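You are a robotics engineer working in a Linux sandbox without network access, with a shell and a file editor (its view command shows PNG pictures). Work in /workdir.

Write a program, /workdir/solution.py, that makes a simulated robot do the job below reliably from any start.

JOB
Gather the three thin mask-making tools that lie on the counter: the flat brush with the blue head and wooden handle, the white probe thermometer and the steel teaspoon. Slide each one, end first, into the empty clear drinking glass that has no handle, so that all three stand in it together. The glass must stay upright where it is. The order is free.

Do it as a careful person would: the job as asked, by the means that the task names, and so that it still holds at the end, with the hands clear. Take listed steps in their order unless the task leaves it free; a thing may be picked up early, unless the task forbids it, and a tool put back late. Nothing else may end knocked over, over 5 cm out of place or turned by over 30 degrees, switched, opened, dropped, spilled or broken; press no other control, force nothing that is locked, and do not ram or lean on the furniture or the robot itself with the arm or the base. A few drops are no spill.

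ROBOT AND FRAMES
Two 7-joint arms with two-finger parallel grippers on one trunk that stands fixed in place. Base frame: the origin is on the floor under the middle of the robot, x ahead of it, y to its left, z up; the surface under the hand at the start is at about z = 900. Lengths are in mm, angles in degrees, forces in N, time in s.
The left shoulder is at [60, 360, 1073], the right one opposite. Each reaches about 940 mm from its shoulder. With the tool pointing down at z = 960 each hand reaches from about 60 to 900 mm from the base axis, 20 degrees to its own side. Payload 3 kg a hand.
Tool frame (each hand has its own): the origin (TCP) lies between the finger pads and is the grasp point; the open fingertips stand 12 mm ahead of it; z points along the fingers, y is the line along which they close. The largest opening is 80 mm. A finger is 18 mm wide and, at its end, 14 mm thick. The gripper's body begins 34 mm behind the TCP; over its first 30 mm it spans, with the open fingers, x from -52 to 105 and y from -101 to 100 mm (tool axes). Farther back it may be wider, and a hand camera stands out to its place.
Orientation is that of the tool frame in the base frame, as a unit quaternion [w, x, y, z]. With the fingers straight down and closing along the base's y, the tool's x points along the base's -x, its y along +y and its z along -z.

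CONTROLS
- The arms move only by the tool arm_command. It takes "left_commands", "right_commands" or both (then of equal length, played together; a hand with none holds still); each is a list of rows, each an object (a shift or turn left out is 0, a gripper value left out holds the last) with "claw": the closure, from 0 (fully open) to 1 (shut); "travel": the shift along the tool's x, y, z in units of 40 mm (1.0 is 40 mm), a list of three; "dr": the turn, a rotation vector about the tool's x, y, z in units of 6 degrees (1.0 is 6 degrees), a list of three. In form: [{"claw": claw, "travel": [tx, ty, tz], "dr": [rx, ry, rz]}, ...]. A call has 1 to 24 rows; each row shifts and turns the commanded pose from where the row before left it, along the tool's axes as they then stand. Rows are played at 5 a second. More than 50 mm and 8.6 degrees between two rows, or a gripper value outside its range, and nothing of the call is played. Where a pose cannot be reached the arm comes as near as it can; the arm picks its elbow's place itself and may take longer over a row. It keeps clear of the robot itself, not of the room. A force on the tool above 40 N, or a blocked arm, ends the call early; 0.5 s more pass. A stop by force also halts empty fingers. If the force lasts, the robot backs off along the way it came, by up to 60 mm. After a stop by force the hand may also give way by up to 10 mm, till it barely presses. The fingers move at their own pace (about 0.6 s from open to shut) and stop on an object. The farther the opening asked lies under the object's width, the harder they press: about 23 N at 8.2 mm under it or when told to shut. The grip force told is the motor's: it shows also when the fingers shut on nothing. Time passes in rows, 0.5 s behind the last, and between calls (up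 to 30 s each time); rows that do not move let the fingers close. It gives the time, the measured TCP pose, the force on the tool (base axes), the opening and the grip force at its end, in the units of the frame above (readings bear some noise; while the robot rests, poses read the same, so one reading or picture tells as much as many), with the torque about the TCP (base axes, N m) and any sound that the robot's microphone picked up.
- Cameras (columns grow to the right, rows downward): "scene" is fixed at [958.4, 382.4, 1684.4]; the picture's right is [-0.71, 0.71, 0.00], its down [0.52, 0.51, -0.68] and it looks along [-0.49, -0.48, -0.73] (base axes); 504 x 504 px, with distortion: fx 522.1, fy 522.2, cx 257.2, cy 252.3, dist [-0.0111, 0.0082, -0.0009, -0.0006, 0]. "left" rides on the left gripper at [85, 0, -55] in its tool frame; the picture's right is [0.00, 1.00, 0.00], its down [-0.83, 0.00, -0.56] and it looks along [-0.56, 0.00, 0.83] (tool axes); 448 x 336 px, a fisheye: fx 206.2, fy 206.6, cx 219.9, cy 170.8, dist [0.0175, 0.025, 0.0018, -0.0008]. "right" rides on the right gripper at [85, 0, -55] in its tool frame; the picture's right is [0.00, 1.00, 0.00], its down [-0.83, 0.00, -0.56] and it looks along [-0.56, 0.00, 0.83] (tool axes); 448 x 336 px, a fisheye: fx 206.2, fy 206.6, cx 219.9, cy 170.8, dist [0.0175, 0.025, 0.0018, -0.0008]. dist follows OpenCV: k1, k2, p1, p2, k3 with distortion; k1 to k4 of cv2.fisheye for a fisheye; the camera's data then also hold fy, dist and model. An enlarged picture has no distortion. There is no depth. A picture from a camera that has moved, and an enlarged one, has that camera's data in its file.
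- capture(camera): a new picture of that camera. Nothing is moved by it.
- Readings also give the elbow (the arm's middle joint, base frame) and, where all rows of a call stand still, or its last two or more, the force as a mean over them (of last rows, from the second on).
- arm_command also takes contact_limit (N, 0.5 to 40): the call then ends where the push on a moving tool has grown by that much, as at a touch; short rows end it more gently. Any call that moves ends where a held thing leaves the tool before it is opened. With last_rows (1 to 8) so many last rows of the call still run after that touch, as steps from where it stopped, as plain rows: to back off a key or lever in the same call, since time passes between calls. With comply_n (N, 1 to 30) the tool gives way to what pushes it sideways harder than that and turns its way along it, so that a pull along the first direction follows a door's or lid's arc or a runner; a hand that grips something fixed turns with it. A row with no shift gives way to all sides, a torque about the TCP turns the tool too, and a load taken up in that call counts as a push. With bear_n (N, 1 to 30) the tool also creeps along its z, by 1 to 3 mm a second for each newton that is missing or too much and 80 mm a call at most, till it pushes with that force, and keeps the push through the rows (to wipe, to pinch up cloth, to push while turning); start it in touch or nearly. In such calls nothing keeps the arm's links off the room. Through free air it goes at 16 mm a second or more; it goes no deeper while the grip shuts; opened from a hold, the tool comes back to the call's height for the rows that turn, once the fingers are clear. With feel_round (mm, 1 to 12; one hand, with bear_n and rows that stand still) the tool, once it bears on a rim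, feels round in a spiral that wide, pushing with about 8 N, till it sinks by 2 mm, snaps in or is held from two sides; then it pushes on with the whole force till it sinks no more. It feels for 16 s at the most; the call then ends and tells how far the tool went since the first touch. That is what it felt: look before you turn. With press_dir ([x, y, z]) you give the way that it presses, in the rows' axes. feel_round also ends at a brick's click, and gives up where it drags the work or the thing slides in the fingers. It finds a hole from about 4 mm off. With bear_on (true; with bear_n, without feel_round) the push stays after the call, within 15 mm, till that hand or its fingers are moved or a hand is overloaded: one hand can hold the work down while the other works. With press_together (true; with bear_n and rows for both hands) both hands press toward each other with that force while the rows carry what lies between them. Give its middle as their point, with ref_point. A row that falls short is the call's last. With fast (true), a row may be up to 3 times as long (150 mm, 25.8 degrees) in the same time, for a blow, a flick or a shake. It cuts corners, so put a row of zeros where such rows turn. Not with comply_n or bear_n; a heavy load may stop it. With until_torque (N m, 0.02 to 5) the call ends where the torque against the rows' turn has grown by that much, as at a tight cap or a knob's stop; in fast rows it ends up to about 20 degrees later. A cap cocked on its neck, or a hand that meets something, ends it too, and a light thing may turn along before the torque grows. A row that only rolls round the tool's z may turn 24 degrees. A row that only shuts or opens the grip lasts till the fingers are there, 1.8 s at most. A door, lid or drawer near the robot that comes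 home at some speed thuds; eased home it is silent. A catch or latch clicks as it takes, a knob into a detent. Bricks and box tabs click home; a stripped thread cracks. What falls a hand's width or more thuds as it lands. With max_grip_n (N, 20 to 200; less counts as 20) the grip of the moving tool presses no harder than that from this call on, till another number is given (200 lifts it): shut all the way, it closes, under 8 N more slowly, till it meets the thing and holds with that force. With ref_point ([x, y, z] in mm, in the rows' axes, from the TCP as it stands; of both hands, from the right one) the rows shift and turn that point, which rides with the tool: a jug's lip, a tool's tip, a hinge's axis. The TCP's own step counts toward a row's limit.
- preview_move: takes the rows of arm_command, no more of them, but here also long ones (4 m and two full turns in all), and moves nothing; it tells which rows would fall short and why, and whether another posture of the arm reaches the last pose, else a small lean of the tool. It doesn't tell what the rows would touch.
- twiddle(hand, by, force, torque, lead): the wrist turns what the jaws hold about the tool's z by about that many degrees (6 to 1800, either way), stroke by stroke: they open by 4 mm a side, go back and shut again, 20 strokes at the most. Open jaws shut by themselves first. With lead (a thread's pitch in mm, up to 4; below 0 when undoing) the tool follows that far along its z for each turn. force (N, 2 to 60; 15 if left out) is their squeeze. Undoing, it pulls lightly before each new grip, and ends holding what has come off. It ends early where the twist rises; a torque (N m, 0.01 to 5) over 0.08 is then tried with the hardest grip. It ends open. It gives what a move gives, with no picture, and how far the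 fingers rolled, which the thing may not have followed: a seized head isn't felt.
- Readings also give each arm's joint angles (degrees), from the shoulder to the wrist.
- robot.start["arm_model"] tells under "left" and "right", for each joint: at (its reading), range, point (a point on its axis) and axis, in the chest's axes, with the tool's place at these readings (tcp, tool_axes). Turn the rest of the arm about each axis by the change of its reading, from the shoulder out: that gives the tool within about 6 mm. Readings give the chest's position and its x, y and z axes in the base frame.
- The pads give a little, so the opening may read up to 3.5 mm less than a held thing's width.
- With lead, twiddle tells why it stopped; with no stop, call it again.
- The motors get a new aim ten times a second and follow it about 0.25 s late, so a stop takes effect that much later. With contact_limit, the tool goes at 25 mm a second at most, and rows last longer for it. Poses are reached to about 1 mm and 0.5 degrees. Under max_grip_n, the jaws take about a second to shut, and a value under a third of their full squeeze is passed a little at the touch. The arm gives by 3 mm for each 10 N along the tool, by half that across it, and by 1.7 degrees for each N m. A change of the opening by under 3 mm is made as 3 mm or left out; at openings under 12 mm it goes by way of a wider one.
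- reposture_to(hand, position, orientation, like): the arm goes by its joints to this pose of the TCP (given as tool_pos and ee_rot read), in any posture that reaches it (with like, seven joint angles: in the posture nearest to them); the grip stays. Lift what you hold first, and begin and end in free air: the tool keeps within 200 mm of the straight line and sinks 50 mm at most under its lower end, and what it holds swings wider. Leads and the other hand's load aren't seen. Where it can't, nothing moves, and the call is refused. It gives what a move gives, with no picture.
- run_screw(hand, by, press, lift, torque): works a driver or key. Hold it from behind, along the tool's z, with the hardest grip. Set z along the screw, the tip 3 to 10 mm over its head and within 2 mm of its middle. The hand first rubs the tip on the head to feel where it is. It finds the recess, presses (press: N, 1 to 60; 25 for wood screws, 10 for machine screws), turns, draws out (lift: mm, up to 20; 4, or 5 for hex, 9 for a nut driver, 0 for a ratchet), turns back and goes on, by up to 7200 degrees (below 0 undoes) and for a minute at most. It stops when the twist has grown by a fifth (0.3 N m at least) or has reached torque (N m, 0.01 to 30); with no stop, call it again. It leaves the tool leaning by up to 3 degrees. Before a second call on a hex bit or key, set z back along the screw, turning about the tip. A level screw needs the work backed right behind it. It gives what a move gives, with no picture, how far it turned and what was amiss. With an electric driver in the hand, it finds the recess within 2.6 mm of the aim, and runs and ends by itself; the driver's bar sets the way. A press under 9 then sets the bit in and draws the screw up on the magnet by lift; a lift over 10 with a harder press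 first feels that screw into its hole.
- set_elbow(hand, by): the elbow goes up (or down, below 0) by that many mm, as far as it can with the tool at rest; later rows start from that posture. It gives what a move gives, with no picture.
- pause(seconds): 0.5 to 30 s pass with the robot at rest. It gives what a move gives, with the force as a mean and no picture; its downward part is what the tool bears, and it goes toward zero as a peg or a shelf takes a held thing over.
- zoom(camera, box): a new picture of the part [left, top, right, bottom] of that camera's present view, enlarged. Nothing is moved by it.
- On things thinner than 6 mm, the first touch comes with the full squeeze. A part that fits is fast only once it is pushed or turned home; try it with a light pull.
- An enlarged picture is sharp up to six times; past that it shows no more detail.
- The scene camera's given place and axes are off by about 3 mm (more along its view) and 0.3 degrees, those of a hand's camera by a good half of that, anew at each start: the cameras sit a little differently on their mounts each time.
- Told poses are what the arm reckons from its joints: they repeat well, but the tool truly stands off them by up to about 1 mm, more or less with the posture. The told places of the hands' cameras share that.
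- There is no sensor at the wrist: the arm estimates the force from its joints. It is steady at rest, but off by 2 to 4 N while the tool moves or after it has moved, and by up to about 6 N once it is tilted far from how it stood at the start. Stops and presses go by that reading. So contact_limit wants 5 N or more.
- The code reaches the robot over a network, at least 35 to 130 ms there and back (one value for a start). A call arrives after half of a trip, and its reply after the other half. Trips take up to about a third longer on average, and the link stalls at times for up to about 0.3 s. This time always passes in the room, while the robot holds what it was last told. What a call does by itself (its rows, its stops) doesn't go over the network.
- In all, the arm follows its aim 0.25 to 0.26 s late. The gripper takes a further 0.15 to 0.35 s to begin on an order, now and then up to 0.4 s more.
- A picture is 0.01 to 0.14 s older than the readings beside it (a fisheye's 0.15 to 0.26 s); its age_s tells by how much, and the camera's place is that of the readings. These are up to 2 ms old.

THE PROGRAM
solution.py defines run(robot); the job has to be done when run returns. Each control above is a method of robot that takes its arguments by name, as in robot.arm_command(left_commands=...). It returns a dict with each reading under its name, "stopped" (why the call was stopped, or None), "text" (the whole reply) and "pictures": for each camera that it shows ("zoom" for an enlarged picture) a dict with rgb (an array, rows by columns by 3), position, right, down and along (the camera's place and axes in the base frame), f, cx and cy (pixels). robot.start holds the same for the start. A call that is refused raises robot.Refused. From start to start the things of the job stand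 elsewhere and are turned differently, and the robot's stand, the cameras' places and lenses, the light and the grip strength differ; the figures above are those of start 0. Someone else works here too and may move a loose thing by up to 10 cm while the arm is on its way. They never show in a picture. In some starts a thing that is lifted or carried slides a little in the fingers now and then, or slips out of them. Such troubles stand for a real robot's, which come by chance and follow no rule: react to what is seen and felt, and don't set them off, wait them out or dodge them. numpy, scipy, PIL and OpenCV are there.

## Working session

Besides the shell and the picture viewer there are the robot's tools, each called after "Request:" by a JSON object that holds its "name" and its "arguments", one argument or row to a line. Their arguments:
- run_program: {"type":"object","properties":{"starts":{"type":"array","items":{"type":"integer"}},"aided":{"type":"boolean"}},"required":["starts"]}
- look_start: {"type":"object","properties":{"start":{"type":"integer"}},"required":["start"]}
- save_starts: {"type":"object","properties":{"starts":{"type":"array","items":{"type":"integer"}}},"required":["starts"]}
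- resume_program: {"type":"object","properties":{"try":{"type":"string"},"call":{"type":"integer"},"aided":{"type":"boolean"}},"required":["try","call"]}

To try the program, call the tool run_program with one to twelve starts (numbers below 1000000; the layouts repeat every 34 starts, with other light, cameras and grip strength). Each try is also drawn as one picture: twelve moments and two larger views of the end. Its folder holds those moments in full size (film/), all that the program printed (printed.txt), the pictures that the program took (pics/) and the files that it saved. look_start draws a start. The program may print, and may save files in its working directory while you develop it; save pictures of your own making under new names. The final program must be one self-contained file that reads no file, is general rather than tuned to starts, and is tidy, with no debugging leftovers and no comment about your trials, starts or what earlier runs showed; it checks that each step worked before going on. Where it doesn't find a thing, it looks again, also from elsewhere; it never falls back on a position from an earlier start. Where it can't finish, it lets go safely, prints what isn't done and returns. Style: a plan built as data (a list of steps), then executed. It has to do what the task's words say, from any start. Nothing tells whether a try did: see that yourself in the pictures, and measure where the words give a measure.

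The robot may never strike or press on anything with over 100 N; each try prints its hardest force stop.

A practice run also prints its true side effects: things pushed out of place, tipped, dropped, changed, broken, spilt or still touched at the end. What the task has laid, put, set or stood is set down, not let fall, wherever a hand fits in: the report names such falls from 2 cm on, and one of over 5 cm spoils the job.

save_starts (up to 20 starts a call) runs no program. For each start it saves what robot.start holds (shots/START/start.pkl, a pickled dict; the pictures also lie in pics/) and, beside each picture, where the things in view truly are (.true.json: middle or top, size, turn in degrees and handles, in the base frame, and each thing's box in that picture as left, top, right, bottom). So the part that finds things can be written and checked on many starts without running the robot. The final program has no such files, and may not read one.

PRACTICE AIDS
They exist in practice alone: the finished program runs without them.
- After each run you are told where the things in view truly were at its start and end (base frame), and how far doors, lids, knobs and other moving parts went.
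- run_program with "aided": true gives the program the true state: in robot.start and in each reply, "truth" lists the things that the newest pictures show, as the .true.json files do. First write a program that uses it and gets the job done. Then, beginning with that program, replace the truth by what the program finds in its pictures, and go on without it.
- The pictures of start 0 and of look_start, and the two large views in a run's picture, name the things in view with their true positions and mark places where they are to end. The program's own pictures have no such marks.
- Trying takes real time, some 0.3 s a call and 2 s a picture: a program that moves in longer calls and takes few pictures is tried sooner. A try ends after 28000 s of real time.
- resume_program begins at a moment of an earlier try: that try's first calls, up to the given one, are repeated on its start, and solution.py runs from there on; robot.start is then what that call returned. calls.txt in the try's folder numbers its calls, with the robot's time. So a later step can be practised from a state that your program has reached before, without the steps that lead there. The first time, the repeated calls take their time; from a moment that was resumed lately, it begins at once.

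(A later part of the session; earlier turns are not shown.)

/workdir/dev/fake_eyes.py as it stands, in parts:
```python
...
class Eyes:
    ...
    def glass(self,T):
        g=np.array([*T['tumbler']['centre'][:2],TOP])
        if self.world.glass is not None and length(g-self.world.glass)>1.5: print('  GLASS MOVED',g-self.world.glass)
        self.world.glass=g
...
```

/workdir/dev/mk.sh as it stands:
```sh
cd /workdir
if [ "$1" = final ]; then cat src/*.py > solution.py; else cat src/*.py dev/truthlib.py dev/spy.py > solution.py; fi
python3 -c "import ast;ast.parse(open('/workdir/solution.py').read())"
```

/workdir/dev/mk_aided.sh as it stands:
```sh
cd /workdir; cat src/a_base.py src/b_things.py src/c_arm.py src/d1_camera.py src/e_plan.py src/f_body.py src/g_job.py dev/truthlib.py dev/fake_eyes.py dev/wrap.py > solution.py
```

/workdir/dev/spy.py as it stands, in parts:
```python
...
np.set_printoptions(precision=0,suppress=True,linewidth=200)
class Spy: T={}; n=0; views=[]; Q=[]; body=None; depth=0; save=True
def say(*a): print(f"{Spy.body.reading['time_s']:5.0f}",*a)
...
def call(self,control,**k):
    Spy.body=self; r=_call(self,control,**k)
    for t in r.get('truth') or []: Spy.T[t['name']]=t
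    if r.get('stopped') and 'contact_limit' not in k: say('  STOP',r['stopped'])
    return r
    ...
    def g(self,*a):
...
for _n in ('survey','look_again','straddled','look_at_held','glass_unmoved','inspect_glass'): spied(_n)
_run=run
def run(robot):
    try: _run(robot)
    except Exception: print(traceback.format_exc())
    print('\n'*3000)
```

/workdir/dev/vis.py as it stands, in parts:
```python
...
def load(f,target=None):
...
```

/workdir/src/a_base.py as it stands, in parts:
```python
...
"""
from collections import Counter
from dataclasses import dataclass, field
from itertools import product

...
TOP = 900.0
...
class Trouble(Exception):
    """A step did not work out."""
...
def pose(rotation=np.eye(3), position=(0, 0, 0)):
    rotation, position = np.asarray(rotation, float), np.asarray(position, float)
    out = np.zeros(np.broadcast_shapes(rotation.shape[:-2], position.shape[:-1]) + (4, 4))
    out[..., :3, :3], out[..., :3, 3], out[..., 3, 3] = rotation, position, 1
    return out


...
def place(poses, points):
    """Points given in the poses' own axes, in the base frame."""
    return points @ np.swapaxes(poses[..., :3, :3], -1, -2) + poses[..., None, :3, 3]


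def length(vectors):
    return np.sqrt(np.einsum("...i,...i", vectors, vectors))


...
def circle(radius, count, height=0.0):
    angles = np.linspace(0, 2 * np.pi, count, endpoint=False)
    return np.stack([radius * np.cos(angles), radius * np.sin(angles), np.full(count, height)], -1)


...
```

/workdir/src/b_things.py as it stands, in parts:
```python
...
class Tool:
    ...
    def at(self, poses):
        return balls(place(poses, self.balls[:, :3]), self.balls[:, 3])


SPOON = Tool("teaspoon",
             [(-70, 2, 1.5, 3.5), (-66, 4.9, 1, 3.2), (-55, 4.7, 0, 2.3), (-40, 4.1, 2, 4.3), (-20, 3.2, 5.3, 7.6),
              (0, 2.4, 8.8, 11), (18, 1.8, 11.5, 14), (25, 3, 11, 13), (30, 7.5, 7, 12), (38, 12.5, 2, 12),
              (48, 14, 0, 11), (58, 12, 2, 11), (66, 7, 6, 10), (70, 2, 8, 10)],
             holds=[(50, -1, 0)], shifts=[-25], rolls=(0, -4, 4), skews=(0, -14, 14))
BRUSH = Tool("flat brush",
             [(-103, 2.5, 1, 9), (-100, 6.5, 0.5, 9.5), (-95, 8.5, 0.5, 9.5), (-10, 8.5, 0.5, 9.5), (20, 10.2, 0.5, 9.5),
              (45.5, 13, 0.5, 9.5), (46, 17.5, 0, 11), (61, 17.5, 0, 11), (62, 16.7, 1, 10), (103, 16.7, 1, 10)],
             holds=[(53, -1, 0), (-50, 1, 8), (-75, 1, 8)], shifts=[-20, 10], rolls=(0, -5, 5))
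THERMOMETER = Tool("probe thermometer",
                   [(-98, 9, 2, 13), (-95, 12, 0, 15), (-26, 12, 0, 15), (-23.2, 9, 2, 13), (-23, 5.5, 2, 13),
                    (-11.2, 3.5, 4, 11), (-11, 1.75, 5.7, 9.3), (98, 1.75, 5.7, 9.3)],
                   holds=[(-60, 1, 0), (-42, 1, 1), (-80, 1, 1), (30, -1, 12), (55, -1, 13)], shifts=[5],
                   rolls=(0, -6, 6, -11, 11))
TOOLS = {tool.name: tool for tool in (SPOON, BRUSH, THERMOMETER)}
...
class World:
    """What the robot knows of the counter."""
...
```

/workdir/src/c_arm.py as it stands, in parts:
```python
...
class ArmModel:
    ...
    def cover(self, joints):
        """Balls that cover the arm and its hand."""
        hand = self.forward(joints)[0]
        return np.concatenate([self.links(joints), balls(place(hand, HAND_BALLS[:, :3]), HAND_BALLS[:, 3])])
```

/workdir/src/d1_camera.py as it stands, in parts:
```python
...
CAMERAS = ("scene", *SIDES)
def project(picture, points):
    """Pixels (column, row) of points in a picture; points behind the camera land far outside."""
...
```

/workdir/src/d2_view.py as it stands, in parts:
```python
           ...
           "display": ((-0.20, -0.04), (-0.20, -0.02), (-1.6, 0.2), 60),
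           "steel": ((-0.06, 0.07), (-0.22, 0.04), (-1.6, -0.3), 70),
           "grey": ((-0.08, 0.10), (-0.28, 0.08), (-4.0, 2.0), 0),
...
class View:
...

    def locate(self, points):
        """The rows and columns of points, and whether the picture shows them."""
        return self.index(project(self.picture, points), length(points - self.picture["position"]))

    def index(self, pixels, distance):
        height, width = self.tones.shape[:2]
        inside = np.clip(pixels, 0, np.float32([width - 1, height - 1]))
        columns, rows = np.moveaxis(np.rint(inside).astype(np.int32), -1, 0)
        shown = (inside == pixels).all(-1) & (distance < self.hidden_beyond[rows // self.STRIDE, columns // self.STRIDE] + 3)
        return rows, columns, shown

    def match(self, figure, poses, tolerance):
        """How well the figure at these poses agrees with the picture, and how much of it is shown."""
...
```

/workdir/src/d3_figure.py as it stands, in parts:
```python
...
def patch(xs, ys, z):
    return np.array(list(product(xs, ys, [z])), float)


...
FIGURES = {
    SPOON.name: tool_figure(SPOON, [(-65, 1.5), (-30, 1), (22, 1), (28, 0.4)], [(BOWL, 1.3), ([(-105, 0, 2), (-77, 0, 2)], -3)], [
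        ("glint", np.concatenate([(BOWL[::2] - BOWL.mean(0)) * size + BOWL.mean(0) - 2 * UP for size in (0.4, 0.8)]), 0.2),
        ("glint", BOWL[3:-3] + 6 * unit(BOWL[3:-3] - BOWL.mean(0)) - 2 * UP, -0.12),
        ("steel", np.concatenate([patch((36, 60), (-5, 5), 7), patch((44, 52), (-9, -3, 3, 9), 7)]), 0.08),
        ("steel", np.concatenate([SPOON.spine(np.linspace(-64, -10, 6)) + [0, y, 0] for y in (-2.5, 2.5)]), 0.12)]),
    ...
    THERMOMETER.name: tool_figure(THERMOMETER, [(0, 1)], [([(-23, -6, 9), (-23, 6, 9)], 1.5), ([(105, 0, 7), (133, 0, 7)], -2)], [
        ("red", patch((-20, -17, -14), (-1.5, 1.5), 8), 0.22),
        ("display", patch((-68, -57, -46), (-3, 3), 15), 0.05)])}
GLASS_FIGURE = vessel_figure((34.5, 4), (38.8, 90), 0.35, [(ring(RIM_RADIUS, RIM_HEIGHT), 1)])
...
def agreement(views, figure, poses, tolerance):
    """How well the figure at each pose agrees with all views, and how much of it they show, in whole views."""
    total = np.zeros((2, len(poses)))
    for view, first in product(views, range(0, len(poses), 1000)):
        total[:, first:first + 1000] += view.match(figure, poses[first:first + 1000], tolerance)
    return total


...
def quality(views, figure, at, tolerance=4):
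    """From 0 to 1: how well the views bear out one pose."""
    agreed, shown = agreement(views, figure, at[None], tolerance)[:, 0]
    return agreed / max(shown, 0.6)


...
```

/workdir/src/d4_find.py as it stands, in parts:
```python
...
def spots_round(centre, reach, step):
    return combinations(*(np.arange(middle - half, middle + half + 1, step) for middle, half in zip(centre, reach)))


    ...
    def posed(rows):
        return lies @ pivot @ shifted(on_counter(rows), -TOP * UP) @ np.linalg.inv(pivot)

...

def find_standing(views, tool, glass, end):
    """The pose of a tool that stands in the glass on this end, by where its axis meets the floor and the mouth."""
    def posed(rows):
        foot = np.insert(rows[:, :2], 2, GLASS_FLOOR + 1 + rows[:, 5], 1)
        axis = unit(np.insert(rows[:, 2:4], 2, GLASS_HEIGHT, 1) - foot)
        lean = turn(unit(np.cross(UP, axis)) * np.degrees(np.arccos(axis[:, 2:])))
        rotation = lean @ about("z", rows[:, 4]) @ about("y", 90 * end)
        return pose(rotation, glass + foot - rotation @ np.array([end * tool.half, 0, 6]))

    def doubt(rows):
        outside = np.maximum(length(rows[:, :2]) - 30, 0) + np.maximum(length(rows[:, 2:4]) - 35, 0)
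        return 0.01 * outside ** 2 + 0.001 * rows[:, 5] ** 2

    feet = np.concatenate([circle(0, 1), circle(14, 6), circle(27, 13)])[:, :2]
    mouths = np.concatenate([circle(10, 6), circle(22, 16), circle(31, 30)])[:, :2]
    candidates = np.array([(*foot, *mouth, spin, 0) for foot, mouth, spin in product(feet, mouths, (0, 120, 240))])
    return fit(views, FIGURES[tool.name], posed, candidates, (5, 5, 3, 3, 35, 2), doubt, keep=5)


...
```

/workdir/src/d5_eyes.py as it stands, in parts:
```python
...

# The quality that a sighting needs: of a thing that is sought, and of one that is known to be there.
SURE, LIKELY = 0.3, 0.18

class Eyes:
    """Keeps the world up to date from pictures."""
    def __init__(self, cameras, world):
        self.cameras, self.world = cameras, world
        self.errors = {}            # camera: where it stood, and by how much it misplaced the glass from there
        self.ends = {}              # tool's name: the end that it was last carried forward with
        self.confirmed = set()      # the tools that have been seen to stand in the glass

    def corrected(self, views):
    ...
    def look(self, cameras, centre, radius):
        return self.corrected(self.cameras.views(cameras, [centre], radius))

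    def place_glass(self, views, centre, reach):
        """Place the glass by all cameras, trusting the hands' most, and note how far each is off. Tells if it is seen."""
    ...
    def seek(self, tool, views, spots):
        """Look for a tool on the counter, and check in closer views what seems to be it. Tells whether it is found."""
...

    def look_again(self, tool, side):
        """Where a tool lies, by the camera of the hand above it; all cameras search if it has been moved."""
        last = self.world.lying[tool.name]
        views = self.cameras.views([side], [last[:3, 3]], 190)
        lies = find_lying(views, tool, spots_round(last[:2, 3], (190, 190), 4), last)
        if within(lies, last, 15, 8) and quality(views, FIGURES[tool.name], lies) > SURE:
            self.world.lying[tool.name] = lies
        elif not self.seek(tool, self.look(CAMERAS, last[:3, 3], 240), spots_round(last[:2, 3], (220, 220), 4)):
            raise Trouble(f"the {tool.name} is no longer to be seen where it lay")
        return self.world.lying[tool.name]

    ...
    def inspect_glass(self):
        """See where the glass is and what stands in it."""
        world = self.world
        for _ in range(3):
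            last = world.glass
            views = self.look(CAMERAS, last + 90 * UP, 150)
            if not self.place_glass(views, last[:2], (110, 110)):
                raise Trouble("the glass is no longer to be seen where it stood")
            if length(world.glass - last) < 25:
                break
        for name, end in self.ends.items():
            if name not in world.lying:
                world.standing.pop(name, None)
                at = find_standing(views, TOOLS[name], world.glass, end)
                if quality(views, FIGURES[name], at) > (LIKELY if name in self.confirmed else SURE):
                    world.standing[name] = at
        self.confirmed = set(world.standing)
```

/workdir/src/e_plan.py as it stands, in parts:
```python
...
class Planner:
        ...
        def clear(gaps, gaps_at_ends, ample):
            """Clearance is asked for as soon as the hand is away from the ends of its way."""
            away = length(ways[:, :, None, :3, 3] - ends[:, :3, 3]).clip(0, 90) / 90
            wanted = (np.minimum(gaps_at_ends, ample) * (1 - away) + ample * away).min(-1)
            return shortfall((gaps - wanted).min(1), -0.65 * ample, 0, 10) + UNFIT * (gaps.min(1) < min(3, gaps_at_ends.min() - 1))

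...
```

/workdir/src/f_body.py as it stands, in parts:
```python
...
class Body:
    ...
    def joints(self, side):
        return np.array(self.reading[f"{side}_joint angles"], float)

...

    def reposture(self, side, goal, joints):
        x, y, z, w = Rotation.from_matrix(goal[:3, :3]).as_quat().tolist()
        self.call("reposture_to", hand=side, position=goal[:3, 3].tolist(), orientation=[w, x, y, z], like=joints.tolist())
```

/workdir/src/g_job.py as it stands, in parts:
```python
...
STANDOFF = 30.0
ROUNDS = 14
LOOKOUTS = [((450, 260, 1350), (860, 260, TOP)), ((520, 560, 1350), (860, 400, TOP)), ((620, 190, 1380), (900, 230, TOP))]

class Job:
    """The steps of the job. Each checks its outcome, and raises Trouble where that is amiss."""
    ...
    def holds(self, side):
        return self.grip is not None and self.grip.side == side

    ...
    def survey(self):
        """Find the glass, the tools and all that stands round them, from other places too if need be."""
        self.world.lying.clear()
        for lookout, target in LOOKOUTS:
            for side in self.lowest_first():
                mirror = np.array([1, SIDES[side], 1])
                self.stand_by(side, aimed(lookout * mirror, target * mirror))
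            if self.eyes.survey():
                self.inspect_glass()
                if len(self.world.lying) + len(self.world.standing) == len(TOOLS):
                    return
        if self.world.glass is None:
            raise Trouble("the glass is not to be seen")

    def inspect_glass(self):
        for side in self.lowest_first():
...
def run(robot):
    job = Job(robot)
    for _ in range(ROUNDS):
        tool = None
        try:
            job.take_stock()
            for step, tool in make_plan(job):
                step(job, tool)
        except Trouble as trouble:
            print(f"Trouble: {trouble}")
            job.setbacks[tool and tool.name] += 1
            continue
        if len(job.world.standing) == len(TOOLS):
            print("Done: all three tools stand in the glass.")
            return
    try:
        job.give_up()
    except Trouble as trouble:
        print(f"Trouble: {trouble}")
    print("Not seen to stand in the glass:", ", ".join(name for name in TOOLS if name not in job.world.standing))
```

View /workdir/dev/v.png

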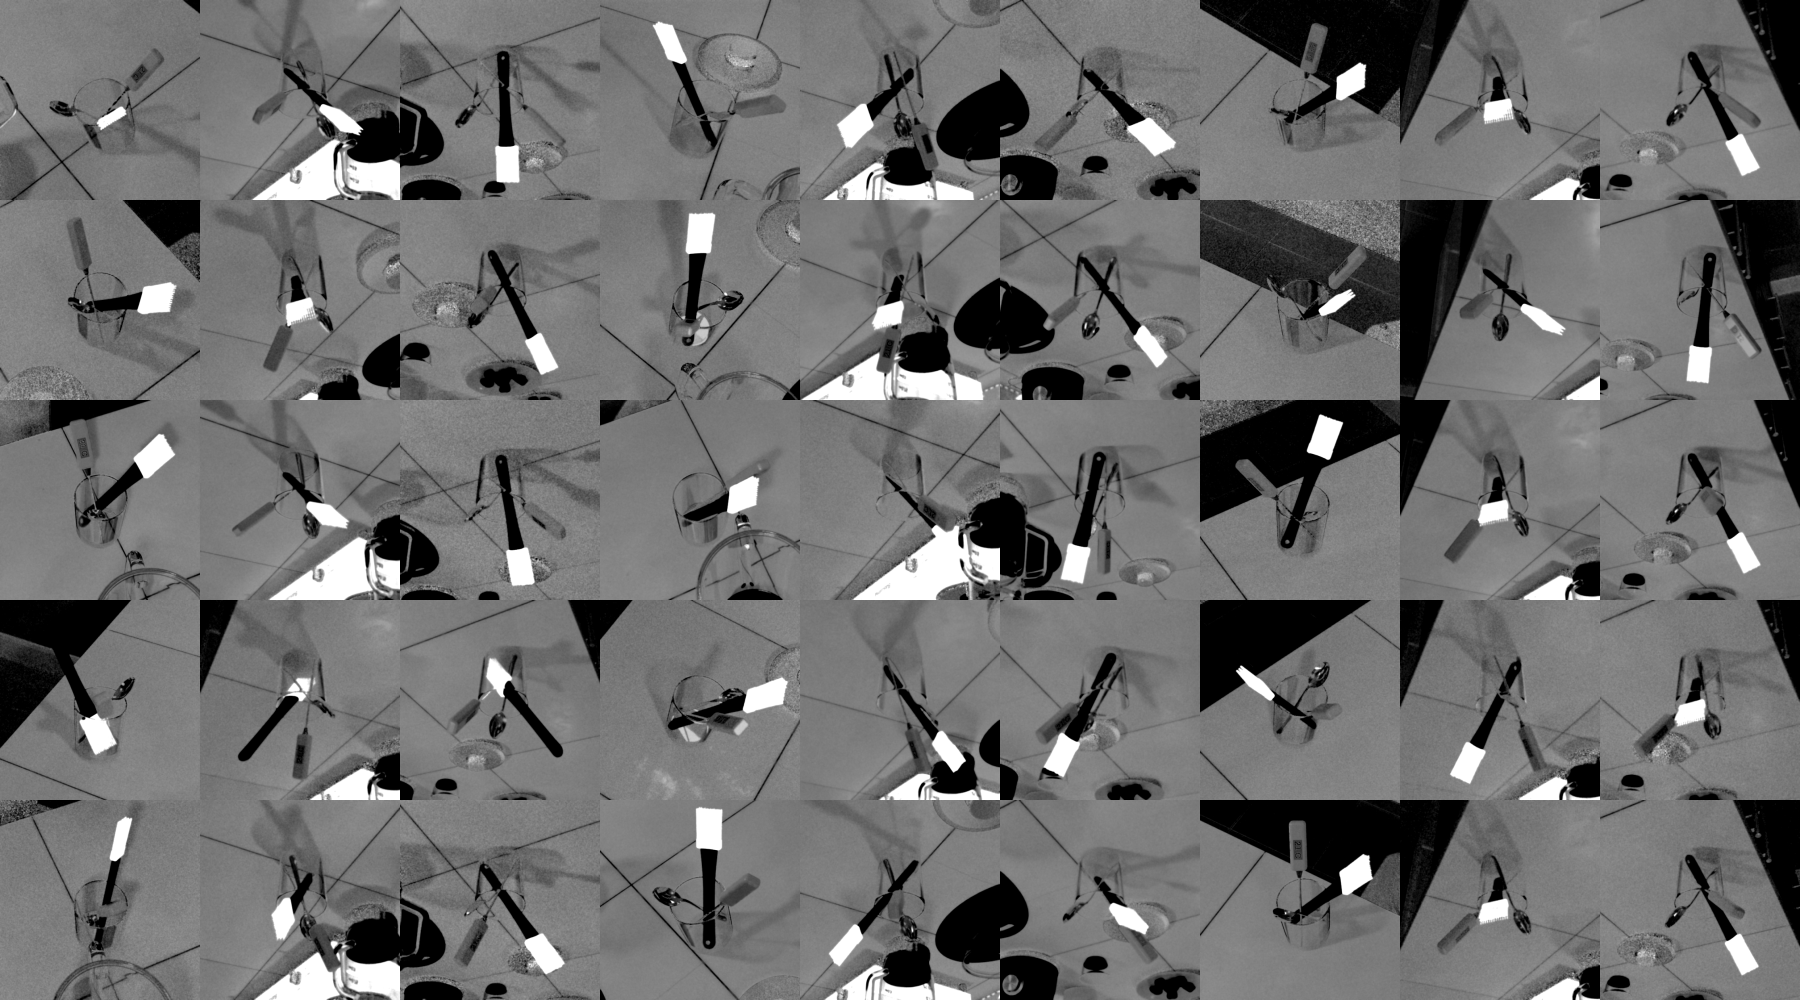

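```bash
cd /workdir; python3 - <<'E'
p='src/d2_view.py'; s=open(p).read()
s=s.replace('''           "steel":''','''           "cream": ((-0.06, 0.08), (-0.14, -0.03), (-0.8, 0.4), 70),
           "steel":''')
s=s.replace('''    def locate(self, points):''','''    def blank_out(self, cover):
        """Leave the part of the picture that these balls take up out of all further matches."""
        for pixel, radius in zip(project(self.picture, cover[:, :3]), (cover[:, 3] + 3) * self.scale):
            cv2.circle(self.hidden_beyond, np.int32(pixel / self.STRIDE).tolist(), round(radius / self.STRIDE), 0, -1)

    def locate(self, points):''')
open(p,'w').write(s)
p='src/d3_figure.py'; s=open(p).read()
s=s.replace('''        ("red", patch((-20, -17, -14), (-1.5, 1.5), 8), 0.22),
''','''        ("red", patch((-20, -17, -14), (-1.5, 1.5), 8), 0.18),
        ("cream", patch((-91, -83, -75, -38, -30), (-6, 0, 6), 8), 0.17),
''')
s=s.replace('''(-3, 3), 15), 0.05)])}''','''(-3, 3), 15), 0.04)])}''')
open(p,'w').write(s)
p='src/d4_find.py'; s=open(p).read()
s=s.replace('''def find_standing(views, tool, glass, end):
    """The pose of a tool that stands in the glass on this end, by where its axis meets the floor and the mouth."""''','''def find_standing(views, tool, glass, end, last=None):
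    """The pose of a tool that stands in the glass on this end, by where its axis meets the floor and the mouth."""''')
s=s.replace('''        return 0.01 * outside ** 2 + 0.001 * rows[:, 5] ** 2
''','''        swung = 0 if last is None else length(posed(rows)[:, :3, 0] - last[:3, 0])
        return 0.01 * outside ** 2 + 0.001 * rows[:, 5] ** 2 + 0.05 * np.log1p((swung / 0.35) ** 2)
''')
open(p,'w').write(s)
E
cat > dev/t15.py <<'E'
from vis import *
np.set_printoptions(precision=0,suppress=True,linewidth=200)
def cen(P,t): return place(P,np.array([[0,0,t['size'][2]/2]]))[0]
fs=[]
for r in sorted(glob.glob('/workdir/runs/01[3-9]_start*')+glob.glob('/workdir/runs/009_start*')):
    last=None
    for f in sorted(glob.glob(r+'/log*glass.pkl')):
        T=pickle.load(open(f,'rb'))['truth']; n=sum(T[k]['centre'][2]>940 for k in TOOLS if k in T)
        if n!=last and n>0: fs.append(f)
        last=n
for f in fs[int(sys.argv[1])::2]:
    d=load(f); V=d['V']; T=d['truth']; g=np.array([*T['tumbler']['centre'][:2],TOP]); w=World(); E=Eyes(None,w); E.place_glass(V,g[:2],(18,18)); out=f"{f[14:31]}"
    for tool in (BRUSH,THERMOMETER,SPOON):
        n=tool.name; t=T[n]; inn=t['centre'][2]>940; F=FIGURES[n]; last=d['world']['standing'].get(n)
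        end=tool.holds[0][1] if last is None else int(-np.sign(last[2,0]))
        P=find_standing(V,tool,w.glass,end,last); q=quality(V,F,P)
        if inn:
            out+=f" | {n[:5]} c{length(cen(P,t)-t['centre']):.0f} q{q:.2f} cov{agreement(V,F,P[None],4)[1,0]:.1f} sw{0 if last is None else length(P[:3,0]-last[:3,0]):.2f}"
            for v in V: v.blank_out(tool.at(P))
        else: out+=f" | {n[:5]} -- q{q:.2f}"
    P=find_standing(V,SPOON,w.glass,-1); out+=f" | ghost {quality(V,FIGURES[SPOON.name],P):.2f}"
    P=find_standing(V,THERMOMETER,w.glass,1); out+=f" {quality(V,FIGURES[THERMOMETER.name],P):.2f}"
    print(out,flush=True)
E
cd dev; export OMP_NUM_THREADS=1 OPENBLAS_NUM_THREADS=1; (python3 t15.py 0 > o1.txt 2>&1 &  python3 t15.py 1 > o2.txt 2>&1; wait); cat o1.txt o2.txt | sort
```

```text
009_start0/log08_ | flat  -- q0.08 | probe -- q0.19 | teasp c4 q0.43 cov2.9 sw0.14 | ghost 0.20 0.03
009_start0/log12_ | flat  c4 q0.57 cov2.8 sw0.43 | probe -- q0.13 | teasp c2 q0.37 cov2.1 sw0.20 | ghost 0.22 0.08
009_start0/log16_ | flat  c5 q0.57 cov2.8 sw0.00 | probe c5 q0.42 cov2.5 sw0.22 | teasp c3 q0.37 cov2.2 sw0.13 | ghost 0.25 0.09
009_start1/log05_ | flat  -- q0.09 | probe -- q0.17 | teasp c3 q0.43 cov2.9 sw0.11 | ghost 0.25 0.15
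009_start1/log09_ | flat  c5 q0.66 cov2.9 sw0.36 | probe -- q0.10 | teasp c4 q0.36 cov2.6 sw0.12 | ghost 0.33 0.14
009_start1/log13_ | flat  c4 q0.65 cov2.9 sw0.07 | probe c3 q0.48 cov2.7 sw0.37 | teasp c7 q0.36 cov2.1 sw0.13 | ghost 0.31 0.14
009_start2/log08_ | flat  -- q0.08 | probe -- q0.19 | teasp c3 q0.49 cov2.9 sw0.13 | ghost 0.18 0.02
009_start2/log12_ | flat  c4 q0.64 cov2.8 sw0.19 | probe -- q0.09 | teasp c5 q0.43 cov2.3 sw0.03 | ghost 0.24 0.08
009_start2/log16_ | flat  c3 q0.60 cov2.8 sw0.07 | probe c2 q0.46 cov2.4 sw0.22 | teasp c4 q0.42 cov2.3 sw0.03 | ghost 0.26 0.12
009_start3/log05_ | flat  -- q0.09 | probe -- q0.19 | teasp c3 q0.43 cov2.9 sw0.13 | ghost 0.10 0.13
009_start3/log09_ | flat  c4 q0.63 cov2.8 sw0.20 | probe -- q0.08 | teasp c4 q0.38 cov2.3 sw0.01 | ghost 0.17 0.12
009_start3/log13_ | flat  c4 q0.61 cov2.8 sw0.00 | probe c4 q0.44 cov2.4 sw0.46 | teasp c3 q0.38 cov2.1 sw0.03 | ghost 0.18 0.12
009_start5/log06_ | flat  -- q0.08 | probe -- q0.20 | teasp c2 q0.46 cov3.0 sw0.13 | ghost 0.20 0.04
009_start5/log10_ | flat  c5 q0.62 cov2.9 sw0.29 | probe -- q0.05 | teasp c2 q0.44 cov2.3 sw0.02 | ghost 0.25 0.05
009_start6/log05_ | flat  -- q0.13 | probe -- q0.16 | teasp c1 q0.37 cov2.9 sw0.12 | ghost 0.17 0.08
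013_start10/log06 | flat  -- q0.08 | probe -- q0.18 | teasp c3 q0.48 cov3.0 sw0.10 | ghost 0.22 0.14
013_start10/log11 | flat  c4 q0.64 cov2.9 sw0.19 | probe -- q0.16 | teasp c3 q0.43 cov2.5 sw0.05 | ghost 0.41 0.10
013_start10/log16 | flat  c4 q0.62 cov2.9 sw0.01 | probe c4 q0.42 cov1.9 sw0.15 | teasp c3 q0.43 cov2.4 sw0.02 | ghost 0.36 0.12
013_start11/log06 | flat  -- q0.09 | probe -- q0.17 | teasp c2 q0.48 cov2.9 sw0.10 | ghost 0.21 0.07
013_start11/log11 | flat  c4 q0.64 cov2.8 sw0.14 | probe -- q0.07 | teasp c3 q0.48 cov2.4 sw0.04 | ghost 0.20 0.07
013_start11/log16 | flat  c3 q0.63 cov2.8 sw0.01 | probe c2 q0.41 cov2.6 sw0.21 | teasp c3 q0.47 cov2.4 sw0.02 | ghost 0.26 0.17
013_start13/log09 | flat  -- q0.11 | probe -- q0.20 | teasp c2 q0.42 cov2.8 sw0.09 | ghost 0.21 0.10
013_start13/log14 | flat  c5 q0.66 cov2.9 sw0.22 | probe -- q0.10 | teasp c3 q0.45 cov1.8 sw0.11 | ghost 0.25 0.10
013_start13/log19 | flat  c5 q0.65 cov2.9 sw0.02 | probe c4 q0.46 cov2.6 sw0.23 | teasp c4 q0.43 cov1.8 sw0.07 | ghost 0.26 0.10
013_start14/log14 | flat  -- q0.12 | probe -- q0.19 | teasp c3 q0.44 cov2.9 sw0.14 | ghost 0.22 0.11
013_start14/log19 | flat  c3 q0.65 cov2.9 sw0.32 | probe -- q0.31 | teasp c2 q0.31 cov1.3 sw0.18 | ghost 0.22 0.09
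013_start14/log24 | flat  c4 q0.62 cov2.9 sw0.08 | probe c3 q0.46 cov2.2 sw0.22 | teasp c3 q0.46 cov0.6 sw0.06 | ghost 0.29 0.17
013_start16/log06 | flat  -- q0.09 | probe -- q0.20 | teasp c1 q0.48 cov2.8 sw0.13 | ghost 0.21 0.07
013_start16/log11 | flat  c3 q0.65 cov2.9 sw0.15 | probe -- q0.09 | teasp c2 q0.40 cov2.4 sw0.03 | ghost 0.27 0.09
013_start16/log16 | flat  c3 q0.62 cov2.9 sw0.01 | probe c1 q0.51 cov1.8 sw0.38 | teasp c3 q0.40 cov2.2 sw0.02 | ghost 0.26 0.08
013_start28/log06 | flat  -- q0.08 | probe -- q0.19 | teasp c3 q0.45 cov2.9 sw0.11 | ghost 0.06 0.06
013_start28/log12 | flat  c4 q0.60 cov2.9 sw0.16 | probe -- q0.02 | teasp c3 q0.44 cov2.3 sw0.01 | ghost 0.15 0.05
013_start28/log17 | flat  c4 q0.56 cov2.9 sw0.03 | probe c4 q0.44 cov2.3 sw0.29 | teasp c2 q0.45 cov2.2 sw0.05 | ghost 0.12 0.03
013_start7/log06_ | flat  -- q0.10 | probe -- q0.20 | teasp c2 q0.41 cov2.9 sw0.11 | ghost 0.08 0.03
013_start7/log11_ | flat  c3 q0.67 cov3.0 sw0.22 | probe -- q0.31 | teasp c4 q0.41 cov1.7 sw0.13 | ghost 0.09 0.05
013_start7/log23_ | flat  c4 q0.62 cov3.0 sw0.01 | probe c3 q0.48 cov2.0 sw0.22 | teasp c4 q0.41 cov1.7 sw0.07 | ghost 0.09 0.06
013_start8/log12_ | flat  -- q0.09 | probe -- q0.19 | teasp c5 q0.46 cov2.9 sw0.04 | ghost 0.20 0.04
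013_start8/log17_ | flat  c6 q0.61 cov2.8 sw0.27 | probe -- q0.06 | teasp c4 q0.46 cov2.4 sw0.04 | ghost 0.28 0.07
013_start8/log27_ | flat  c5 q0.61 cov2.8 sw0.03 | probe c5 q0.47 cov2.3 sw0.10 | teasp c3 q0.46 cov2.1 sw0.05 | ghost 0.25 0.08
014_start39/log07 | flat  -- q0.12 | probe -- q0.21 | teasp c2 q0.45 cov2.9 sw0.14 | ghost 0.18 0.08
014_start39/log13 | flat  c3 q0.58 cov2.8 sw0.35 | probe -- q0.16 | teasp c5 q0.42 cov2.6 sw0.08 | ghost 0.18 0.16
014_start39/log19 | flat  c3 q0.56 cov2.8 sw0.01 | probe c4 q0.52 cov2.2 sw0.34 | teasp c4 q0.39 cov2.4 sw0.00 | ghost 0.28 0.07
015_start34/log09 | flat  -- q0.09 | probe -- q0.18 | teasp c3 q0.41 cov2.8 sw0.12 | ghost 0.07 0.07
015_start34/log15 | flat  c4 q0.65 cov2.9 sw0.20 | probe -- q0.15 | teasp c3 q0.41 cov2.3 sw0.00 | ghost 0.27 0.09
015_start34/log21 | flat  c5 q0.62 cov2.9 sw0.00 | probe c3 q0.52 cov2.2 sw0.19 | teasp c6 q0.37 cov1.7 sw0.09 | ghost 0.29 0.13
015_start35/log07 | flat  -- q0.11 | probe -- q0.20 | teasp c2 q0.48 cov3.0 sw0.10 | ghost 0.20 0.14
015_start35/log13 | flat  c3 q0.64 cov2.9 sw0.19 | probe -- q0.17 | teasp c1 q0.46 cov2.5 sw0.02 | ghost 0.27 0.06
015_start35/log20 | flat  c3 q0.62 cov2.9 sw0.01 | probe c2 q0.31 cov1.9 sw0.24 | teasp c1 q0.45 cov2.4 sw0.02 | ghost 0.29 0.14
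015_start36/log07 | flat  -- q0.09 | probe -- q0.20 | teasp c1 q0.50 cov2.9 sw0.13 | ghost 0.23 0.02
015_start36/log14 | flat  c1 q0.61 cov2.9 sw0.17 | probe -- q0.09 | teasp c1 q0.44 cov2.3 sw0.01 | ghost 0.25 0.09
015_start36/log20 | flat  c3 q0.59 cov2.8 sw0.00 | probe c1 q0.54 cov2.1 sw0.22 | teasp c2 q0.42 cov2.3 sw0.01 | ghost 0.27 0.09
015_start37/log07 | flat  -- q0.08 | probe -- q0.19 | teasp c4 q0.44 cov2.9 sw0.16 | ghost 0.24 0.04
015_start37/log13 | flat  c4 q0.70 cov2.9 sw0.22 | probe -- q0.06 | teasp c3 q0.42 cov2.4 sw0.02 | ghost 0.28 0.05
015_start37/log19 | flat  c3 q0.68 cov2.9 sw0.00 | probe c2 q0.48 cov2.6 sw0.22 | teasp c4 q0.42 cov2.3 sw0.00 | ghost 0.24 0.09
015_start38/log07 | flat  -- q0.08 | probe -- q0.16 | teasp c2 q0.43 cov2.9 sw0.12 | ghost 0.18 -0.00
015_start38/log17 | flat  c3 q0.64 cov2.9 sw0.19 | probe -- q0.11 | teasp c3 q0.42 cov2.4 sw0.05 | ghost 0.26 0.11
015_start38/log30 | flat  c3 q0.60 cov2.9 sw0.01 | probe c5 q0.27 cov2.3 sw0.57 | teasp c4 q0.40 cov2.3 sw0.02 | ghost 0.31 0.11
015_start40/log08 | flat  -- q0.11 | probe -- q0.18 | teasp c2 q0.39 cov2.8 sw0.08 | ghost 0.25 0.12
015_start40/log14 | flat  c0 q0.57 cov2.8 sw0.27 | probe -- q0.28 | teasp c6 q0.38 cov2.2 sw0.10 | ghost 0.24 0.11
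015_start40/log20 | flat  c1 q0.54 cov2.8 sw0.00 | probe c1 q0.59 cov2.4 sw0.33 | teasp c5 q0.41 cov1.6 sw0.04 | ghost 0.16 0.12
015_start41/log10 | flat  -- q0.08 | probe -- q0.17 | teasp c3 q0.36 cov2.8 sw0.12 | ghost 0.23 0.06
015_start41/log16 | flat  c5 q0.70 cov2.9 sw0.16 | probe -- q0.12 | teasp c3 q0.34 cov2.1 sw0.01 | ghost 0.27 0.10
015_start41/log22 | flat  c4 q0.67 cov2.9 sw0.02 | probe c3 q0.49 cov2.4 sw0.33 | teasp c3 q0.32 cov2.3 sw0.01 | ghost 0.14 0.10
015_start42/log07 | flat  -- q0.08 | probe -- q0.19 | teasp c2 q0.52 cov2.9 sw0.17 | ghost 0.17 0.06
015_start42/log13 | flat  c3 q0.62 cov2.9 sw0.36 | probe -- q0.44 | teasp c2 q0.44 cov1.9 sw0.20 | ghost 0.11 0.11
015_start42/log19 | flat  c4 q0.54 cov2.9 sw0.03 | probe c4 q0.45 cov2.4 sw0.12 | teasp c5 q0.37 cov0.5 sw0.03 | ghost 0.26 0.09
```

```bash
cd /workdir; python3 - <<'E'
p='src/d5_eyes.py'; s=open(p).read()
s=s.replace('''        self.confirmed = set()      # the tools that have been seen to stand in the glass
''','')
s=s.replace('''        self.ends = {}              # tool's name: the end that it was last carried forward with
''','''        self.ends = {}              # tool's name: the end that led when it was last carried
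''')
s=s.replace('''        elif not self.seek(tool, self.look(CAMERAS, last[:3, 3], 240), spots_round(last[:2, 3], (220, 220), 4)):''','''        elif not self.seek_near(tool, last[:3, 3]):''')
s=s.replace('''    def look_again(self, tool, side):''','''    def seek_near(self, tool, centre):
        return self.seek(tool, self.look(CAMERAS, centre, 240), spots_round(centre[:2], (220, 220), 4))

    def look_again(self, tool, side):''')
a=s.index("        for name, end in self.ends.items():")
s=s[:a]+'''        for tool in (BRUSH, THERMOMETER, SPOON):
            if tool.name in self.ends and tool.name not in world.lying:
                self.see_standing(views, tool)

    def see_standing(self, views, tool):
        """See how a tool stands in the glass. A faint sighting counts only if it was put there and does not lie nearby."""
        last = self.world.standing.pop(tool.name, None)
        at = find_standing(views, tool, self.world.glass, self.ends[tool.name], last)
        seen = quality(views, FIGURES[tool.name], at)
        if seen > CERTAIN or (last is not None and not self.seek_near(tool, self.world.glass) and seen > LIKELY):
            self.world.standing[tool.name] = at
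            for view in views:
                view.blank_out(tool.at(at))
'''
s=s.replace('''# The quality that a sighting needs: of a thing that is sought, and of one that is known to be there.
SURE, LIKELY = 0.3, 0.18''','''# The quality that a sighting needs: of a thing that is expected there, of one that is sought, and of one in the glass.
LIKELY, SURE, CERTAIN = 0.18, 0.3, 0.34''')
open(p,'w').write(s)

p='src/f_body.py'; s=open(p).read()
s=s.replace('''

    def reposture(self, side, goal, joints):
        x, y, z, w = Rotation.from_matrix(goal[:3, :3]).as_quat().tolist()
        self.call("reposture_to", hand=side, position=goal[:3, 3].tolist(), orientation=[w, x, y, z], like=joints.tolist())''','''
    def reposture(self, side, goal, joints):
        """Go to a pose in the posture nearest to these joint angles, if the arm finds a way."""
        x, y, z, w = Rotation.from_matrix(goal[:3, :3]).as_quat().tolist()
        with suppress(Trouble):
            self.call("reposture_to", hand=side, position=goal[:3, 3].tolist(), orientation=[w, x, y, z], like=joints.tolist())''')
open(p,'w').write(s)
p='src/a_base.py'; s=open(p).read()
s=s.replace("from collections import Counter\n","from collections import Counter\nfrom contextlib import suppress\n")
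open(p,'w').write(s)

p='src/g_job.py'; s=open(p).read()
s=s.replace("((620, 190, 1380), (900, 230, TOP))]","((530, 220, 1310), (900, 200, TOP))]")
s=s.replace('''        if self.world.glass is None:
            raise Trouble("the glass is not to be seen")

    def inspect_glass''','''        if self.world.glass is None or not self.world.lying:
            raise Trouble("the glass or a tool is not to be seen")

    def inspect_glass''')
s=s.replace('''            job.setbacks[tool and tool.name] += 1
            continue
''','''            job.setbacks[tool.name if tool else "search"] += 1
''')
s=s.replace('''        if len(job.world.standing) == len(TOOLS):
            print("Done: all three tools stand in the glass.")
            return
''','''        else:
            if len(job.world.standing) == len(TOOLS):
                print("Done: all three tools stand in the glass.")
                return
        if job.setbacks["search"] == SEARCHES:
            break
''')
s=s.replace("ROUNDS = 14\n","ROUNDS, SEARCHES = 16, 3\n")
open(p,'w').write(s)

p='dev/spy.py'; s=open(p).read()
s=s.replace('''    try: _run(robot)
''','''    try:
        _run(robot)
        if Spy.ghosts:
            j=Spy.job; w=j.world; keep=dict(w.standing); w.standing={k:v for k,v in keep.items() if k!=SPOON.name}; j.eyes.seek_near=None; del j.eyes.seek_near
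            Spy.Q=[]; j.eyes.seek_near(SPOON,w.glass); say('GHOSTNEAR',' '.join(f'{n}{q:.2f}{at[:2,3]}' for n,q,at in Spy.Q))
            w.lying.clear(); j.eyes.survey()
''')
s=s.replace("save=True","save=True; ghosts=True")
s=s.replace("_run=run\n","""_ji=Job.__init__
def ji(self,r): _ji(self,r); Spy.job=self
Job.__init__=ji
_run=run
""")
open(p,'w').write(s)
E
cat > dev/rep.py <<'E'
# compact report of a run: anomalies only
import sys,glob,re
for r in sorted(glob.glob(f'/workdir/runs/{sys.argv[1]}_start*'),key=lambda x:int(x.split('start')[1])):
    L=[l.rstrip() for l in open(r+'/printed.txt') if l.strip()]; s=int(r.split('start')[1]); print('==',s,f'(L{s%34})',len(L),'lines'); done=False
    for l in L:
        qs=re.findall(r'(teasp|flat |probe|G)(-?\d\.\d\d)(?:\((\d+)\))?',l); m=re.search(r'tiperr \[(.*?)\]',l)
        odd=not re.match(r'\s*\d+ \d\d+ ',l) or ' False' in l or ' X ' in l or done
        odd|=any(float(q)<{'teasp':0.33,'flat ':0.45,'probe':0.35,'G':0.4}[n] or (e and int(e)>9) for n,q,e in qs)
        odd|=bool(m) and max(abs(float(x)) for x in m.group(1).split())>(9 if 'glass_unmoved' in prev else 19)
        prev=l; done|=l.startswith('Done')
        if odd:
            l=re.sub(r' cpu\d+|; the commanded pose.*|edge \d+ clutter \d+','',l)
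            if 'STOP' in l: continue
            if 'survey' in l or 'inspect' in l: l=re.sub(r'[GK]0\.[4-9]\d(\(\d\))? ','',l)
            print('  ',l.strip()[:170].replace('all three tools stand in the glass.','').replace('stopped in row','row'))
E
sh dev/mk.sh
```

```text
(no output)
```

Request:
{"name": "run_program", "arguments": {
  "starts": [43,44,45,46,47,48,49,50],
  "aided": true
}}

```text
start 43: the simulator could not run this start; take another

start 44: the simulator could not run this start; take another

start 45: the simulator could not run this start; take another

start 46: the program ran to its end; ended at 1391 s after 504 calls; force stops 0; side effects: none; picture: runs/016_start46/film.png
truly, at the start (base frame, mm): flat brush middle [737.0, -301.0, 906.0], turned -64.0 degrees; tumbler middle [657.0, 221.0, 946.0], turned 118.0 degrees; probe thermometer middle [606.0, -353.0, 907.0], turned -62.0 degrees; teaspoon middle [764.0, 399.0, 907.0], turned -25.0 degrees; blender lid middle [855.0, 250.0, 922.0], turned -90.0 degrees
truly, at the end (base frame, mm): flat brush middle [634.0, 245.0, 997.0], turned 124.0 degrees; tumbler middle [657.0, 221.0, 946.0], turned 118.0 degrees; probe thermometer middle [606.0, -353.0, 907.0], turned -62.0 degrees; teaspoon middle [668.0, 230.0, 969.0], turned -2.0 degrees
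truly, parts that move: blender speed dial turns from 0 (shut) to 100 (open) degrees: 0 at the start, 0 to 0 on the way, 0 at the end; inner ring knob turns from 0 (shut) to 150 (open) degrees: 0 at the start, 0 to 0 on the way, 0 at the end; outer ring knob turns from 0 (shut) to 150 (open) degrees: 0 at the start, 0 to 0 on the way, 0 at the end

start 47: the program ran to its end; ended at 606 s after 202 calls; force stops 0; side effects: none; picture: runs/016_start47/film.png
truly, at the start (base frame, mm): flat brush middle [616.0, -10.0, 906.0], turned 90.0 degrees; tumbler middle [694.0, -76.0, 946.0], turned 95.0 degrees; probe thermometer middle [652.0, -308.0, 907.0], turned 119.0 degrees; teaspoon middle [516.0, 307.0, 907.0], turned 69.0 degrees; blender lid middle [805.0, 300.0, 922.0], turned -90.0 degrees; inner ring knob middle [871.0, -344.0, 958.0], turned to 0.0 degrees (shut 0.0, open 150.0)
truly, at the end (base frame, mm): flat brush middle [689.0, -42.0, 998.0], turned 84.0 degrees; tumbler middle [694.0, -76.0, 946.0], turned 95.0 degrees; probe thermometer middle [662.0, -76.0, 989.0], turned -7.0 degrees; teaspoon middle [707.0, -76.0, 969.0], turned -37.0 degrees
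truly, parts that move: inner ring knob turns from 0 (shut) to 150 (open) degrees: 0 at the start, 0 to 0 on the way, 0 at the end; outer ring knob turns from 0 (shut) to 150 (open) degrees: 0 at the start, 0 to 0 on the way, 0 at the end

start 48: the program ran to its end; ended at 548 s after 182 calls; force stops 0; side effects: none; picture: runs/016_start48/film.png
truly, at the start (base frame, mm): flat brush middle [626.0, -63.0, 906.0], turned 4.0 degrees; tumbler middle [786.0, -165.0, 946.0], turned 122.0 degrees; probe thermometer middle [586.0, -311.0, 907.0], turned -90.0 degrees; teaspoon middle [599.0, 353.0, 907.0], turned 106.0 degrees
truly, at the end (base frame, mm): flat brush middle [816.0, -154.0, 1000.0], turned 41.0 degrees; tumbler middle [786.0, -165.0, 946.0], turned 122.0 degrees; probe thermometer middle [807.0, -167.0, 995.0], turned -172.0 degrees; teaspoon middle [791.0, -149.0, 970.0], turned 27.0 degrees
truly, parts that move: left cupboard door turns from 0 (shut) to 108 (open) degrees: 0 at the start, 0 to 0 on the way, 0 at the end; inner ring knob turns from 0 (shut) to 150 (open) degrees: 0 at the start, 0 to 0 on the way, 0 at the end; right cupboard door turns from 0 (shut) to 108 (open) degrees: 0 at the start, 0 to 0 on the way, 0 at the end

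start 49: the program ran to its end; ended at 1574 s after 694 calls; force stops 0; side effects: none; picture: runs/016_start49/film.png
truly, at the start (base frame, mm): flat brush middle [687.0, 10.0, 906.0], turned -58.0 degrees; tumbler middle [847.0, -32.0, 946.0], turned -101.0 degrees; probe thermometer middle [683.0, -364.0, 907.0], turned 17.0 degrees; teaspoon middle [608.0, 215.0, 907.0], turned -86.0 degrees
truly, at the end (base frame, mm): flat brush middle [880.0, -36.0, 996.0], turned -5.0 degrees; tumbler middle [847.0, -32.0, 946.0], turned -101.0 degrees; probe thermometer middle [871.0, -26.0, 996.0], turned 163.0 degrees; teaspoon middle [842.0, 149.0, 908.0], turned -36.0 degrees
truly, parts that move: left cupboard door turns from 0 (shut) to 108 (open) degrees: 0 at the start, 0 to 0 on the way, 0 at the end; right cupboard door turns from 0 (shut) to 108 (open) degrees: 0 at the start, 0 to 0 on the way, 0 at the end; inner ring knob turns from 0 (shut) to 150 (open) degrees: 0 at the start, 0 to 0 on the way, 0 at the end; blender speed dial turns from 0 (shut) to 100 (open) degrees: 0 at the start, 0 to 0 on the way, 0 at the end; outer ring knob turns from 0 (shut) to 150 (open) degrees: 0 at the start, 0 to 0 on the way, 0 at the end

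start 50: the program ran to its end; ended at 631 s after 223 calls; force stops 0; side effects: none; picture: runs/016_start50/film.png
truly, at the start (base frame, mm): flat brush middle [782.0, -264.0, 906.0], turned 83.0 degrees; tumbler middle [701.0, 77.0, 946.0], turned 163.0 degrees; probe thermometer middle [621.0, -103.0, 907.0], turned 93.0 degrees; teaspoon middle [623.0, 422.0, 907.0], turned 60.0 degrees
truly, at the end (base frame, mm): flat brush middle [673.0, 97.0, 997.0], turned 131.0 degrees; tumbler middle [701.0, 77.0, 946.0], turned 163.0 degrees; probe thermometer middle [696.0, 47.0, 988.0], turned 72.0 degrees; teaspoon middle [711.0, 84.0, 969.0], turned -3.0 degrees
truly, parts that move: left cupboard door turns from 0 (shut) to 108 (open) degrees: 0 at the start, 0 to 0 on the way, 0 at the end; inner ring knob turns from 0 (shut) to 150 (open) degrees: 0 at the start, 0 to 0 on the way, 0 at the end; right cupboard door turns from 0 (shut) to 108 (open) degrees: 0 at the start, 0 to 0 on the way, 0 at the end
```

```bash
cd /workdir; python3 dev/rep.py 016
```

```text
== 43 (L9) 1 lines
== 44 (L10) 2 lines
== 45 (L11) 0 lines
== 46 (L12) 64 lines
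   Trouble: no free way for the left hand
   Trouble: no free way for the left hand
   Trouble: no free way for the left hand
   Trouble: no free way for the left hand
   Trouble: no free way for the left hand
   Trouble: no free way for the left hand
   Trouble: no free way for the left hand
   Trouble: no free way for the left hand
   Trouble: no free way for the left hand
   Trouble: no free way for the left hand
   Trouble: no free way for the left hand
   Trouble: no free way for the left hand
   Trouble: no free way for the left hand
   Trouble: no free way for the left hand
   Trouble: no free way for the left hand
   Trouble: no free way for the left hand
   Not seen to stand in the glass: probe thermometer
   1320 GHOSTNEAR teasp0.17[911. 306.] teasp0.16[858. 136.] teasp0.15[642. 166.]
   1320 45 survey True teasp0.21(348) teasp0.21(347) teasp0.22(303) probe0.45(4) glass(0) lying 1 standing 1
== 47 (L13) 30 lines
   Trouble: row 4 (right hand): the held thing left the tool
   Done: 
   497 GHOSTNEAR teasp0.15[812. -13.] teasp0.17[ 478. -106.] teasp0.15[478. 132.]
   497 25 survey True teasp0.14(467) teasp0.15(472) teasp0.18(238) glass(1) lying 0 standing 2
== 48 (L14) 25 lines
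   252 13 inspect_glass  flat 0.61(3) teasp0.34(7) teasp0.15(235) teasp0.17(152) teasp0.15(211) glass(2) lying 1 standing 2
   318 16 look_at_held True probe0.56(29) r x=-60 end=1 cam=1 slant=27 r w23 tipmoved 56 tiperr [-26.   1.  50.]
   391 21 inspect_glass  flat 0.47(2) probe0.48(3) teasp0.31(7) teasp0.17(151) teasp0.15(234) teasp0.17(84) glass(2) lying 0 standing 3
   Done: 
   391 GHOSTNEAR teasp0.17[917. -95.] teasp0.16[1002.  -67.] teasp0.17[867.  26.]
   391 22 survey True teasp0.16(481) teasp0.18(303) teasp0.29(680) glass(2) lying 0 standing 2
== 49 (L15) 90 lines
   4 00 survey True G0.71(12) teasp0.44(1) flat 0.70(2) probe0.54(1) glass(1) lying 3 standing 0
   Trouble: no grip suits the teaspoon where it lies
   Trouble: row 6 (left hand): the held thing left the tool
   Trouble: row 5 (left hand): the held thing left the tool
   413 18 survey True teasp0.28(508) teasp0.28(512) teasp0.29(16) flat 0.71(1) probe0.53(1) glass(1) lying 2 standing 0
   516 19 inspect_glass  teasp0.19(176) glass(3) lying 2 standing 0
   527 20 survey True teasp0.33(17) glass(2) lying 3 standing 0
   647 29 straddled True probe0.27(5)
   Trouble: no grip suits the teaspoon where it lies
   711 34 survey True teasp0.30(17) teasp0.27(15) teasp0.14(136) glass(1) lying 0 standing 2
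   755 35 inspect_glass  flat 0.48(3) probe0.61(3) teasp0.25(174) glass(3) lying 0 standing 2
   772 36 survey True teasp0.33(16) glass(2) lying 1 standing 2
   823 38 look_again  teasp0.53(22)
   831 39 straddled True teasp0.28(23)
   836 40 look_at_held True teasp0.36(22) l x=-25 end=1 cam=-1 slant=60  w10 tipmoved 71 tiperr [31.  2. 14.]
   Trouble: row 1 (left hand): the held thing left the tool
   881 41 survey True teasp0.32(17) glass(1) lying 1 standing 2
   Trouble: no free way for the left hand
   933 43 survey True teasp0.31(17) glass(1) lying 1 standing 2
   Trouble: no free way for the left hand
   989 45 survey True teasp0.30(17) teasp0.28(10) teasp0.13(196) glass(1) lying 0 standing 2
   1036 46 inspect_glass  flat 0.48(3) probe0.62(3) teasp0.04(182) glass(3) lying 0 standing 2
   1053 47 survey True teasp0.33(15) glass(2) lying 1 standing 2
   Trouble: no grip suits the teaspoon where it lies
   1127 50 survey True teasp0.31(17) glass(1) lying 1 standing 2
   Trouble: no grip suits the teaspoon where it lies
   1208 53 survey True teasp0.31(17) glass(1) lying 1 standing 2
   Trouble: no free way for the left hand
   1258 55 survey True teasp0.32(17) glass(1) lying 1 standing 2
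   Trouble: no free way for the left hand
   1301 57 survey True teasp0.30(17) glass(1) lying 1 standing 2
   Trouble: no free way for the left hand
   1348 59 survey True teasp0.32(17) glass(1) lying 1 standing 2
   Trouble: no free way for the left hand
   1393 61 survey True teasp0.31(17) glass(1) lying 1 standing 2
   Trouble: no free way for the left hand
   1437 63 survey True teasp0.31(17) glass(1) lying 1 standing 2
   Trouble: no free way for the left hand
   1486 65 survey True teasp0.31(17) glass(1) lying 1 standing 2
   Trouble: no free way for the left hand
   Not seen to stand in the glass: teaspoon
   1537 GHOSTNEAR teasp0.32[834. 162.]
   1537 68 survey True K0.33 teasp0.32(15) glass(3) lying 1 standing 2
== 50 (L16) 32 lines
   4 00 survey True teasp0.16(774) teasp0.19(525) teasp0.22(415) flat 0.66(6) probe0.50(3) glass(3) lying 2 standing 0
   Trouble: row 9 (left hand): the held thing left the tool
   516 25 look_at_held True probe0.53(2) r x=-60 end=1 cam=1 slant=32 r w23 tipmoved 6 tiperr [ -2. -11.   5.]
   Done: 
   556 GHOSTNEAR teasp0.21[578. 156.] teasp0.19[916. 187.] teasp0.19[ 577. -162.]
   556 27 survey True teasp0.21(526) teasp0.23(476) teasp0.24(492) glass(2) lying 0 standing 2
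```

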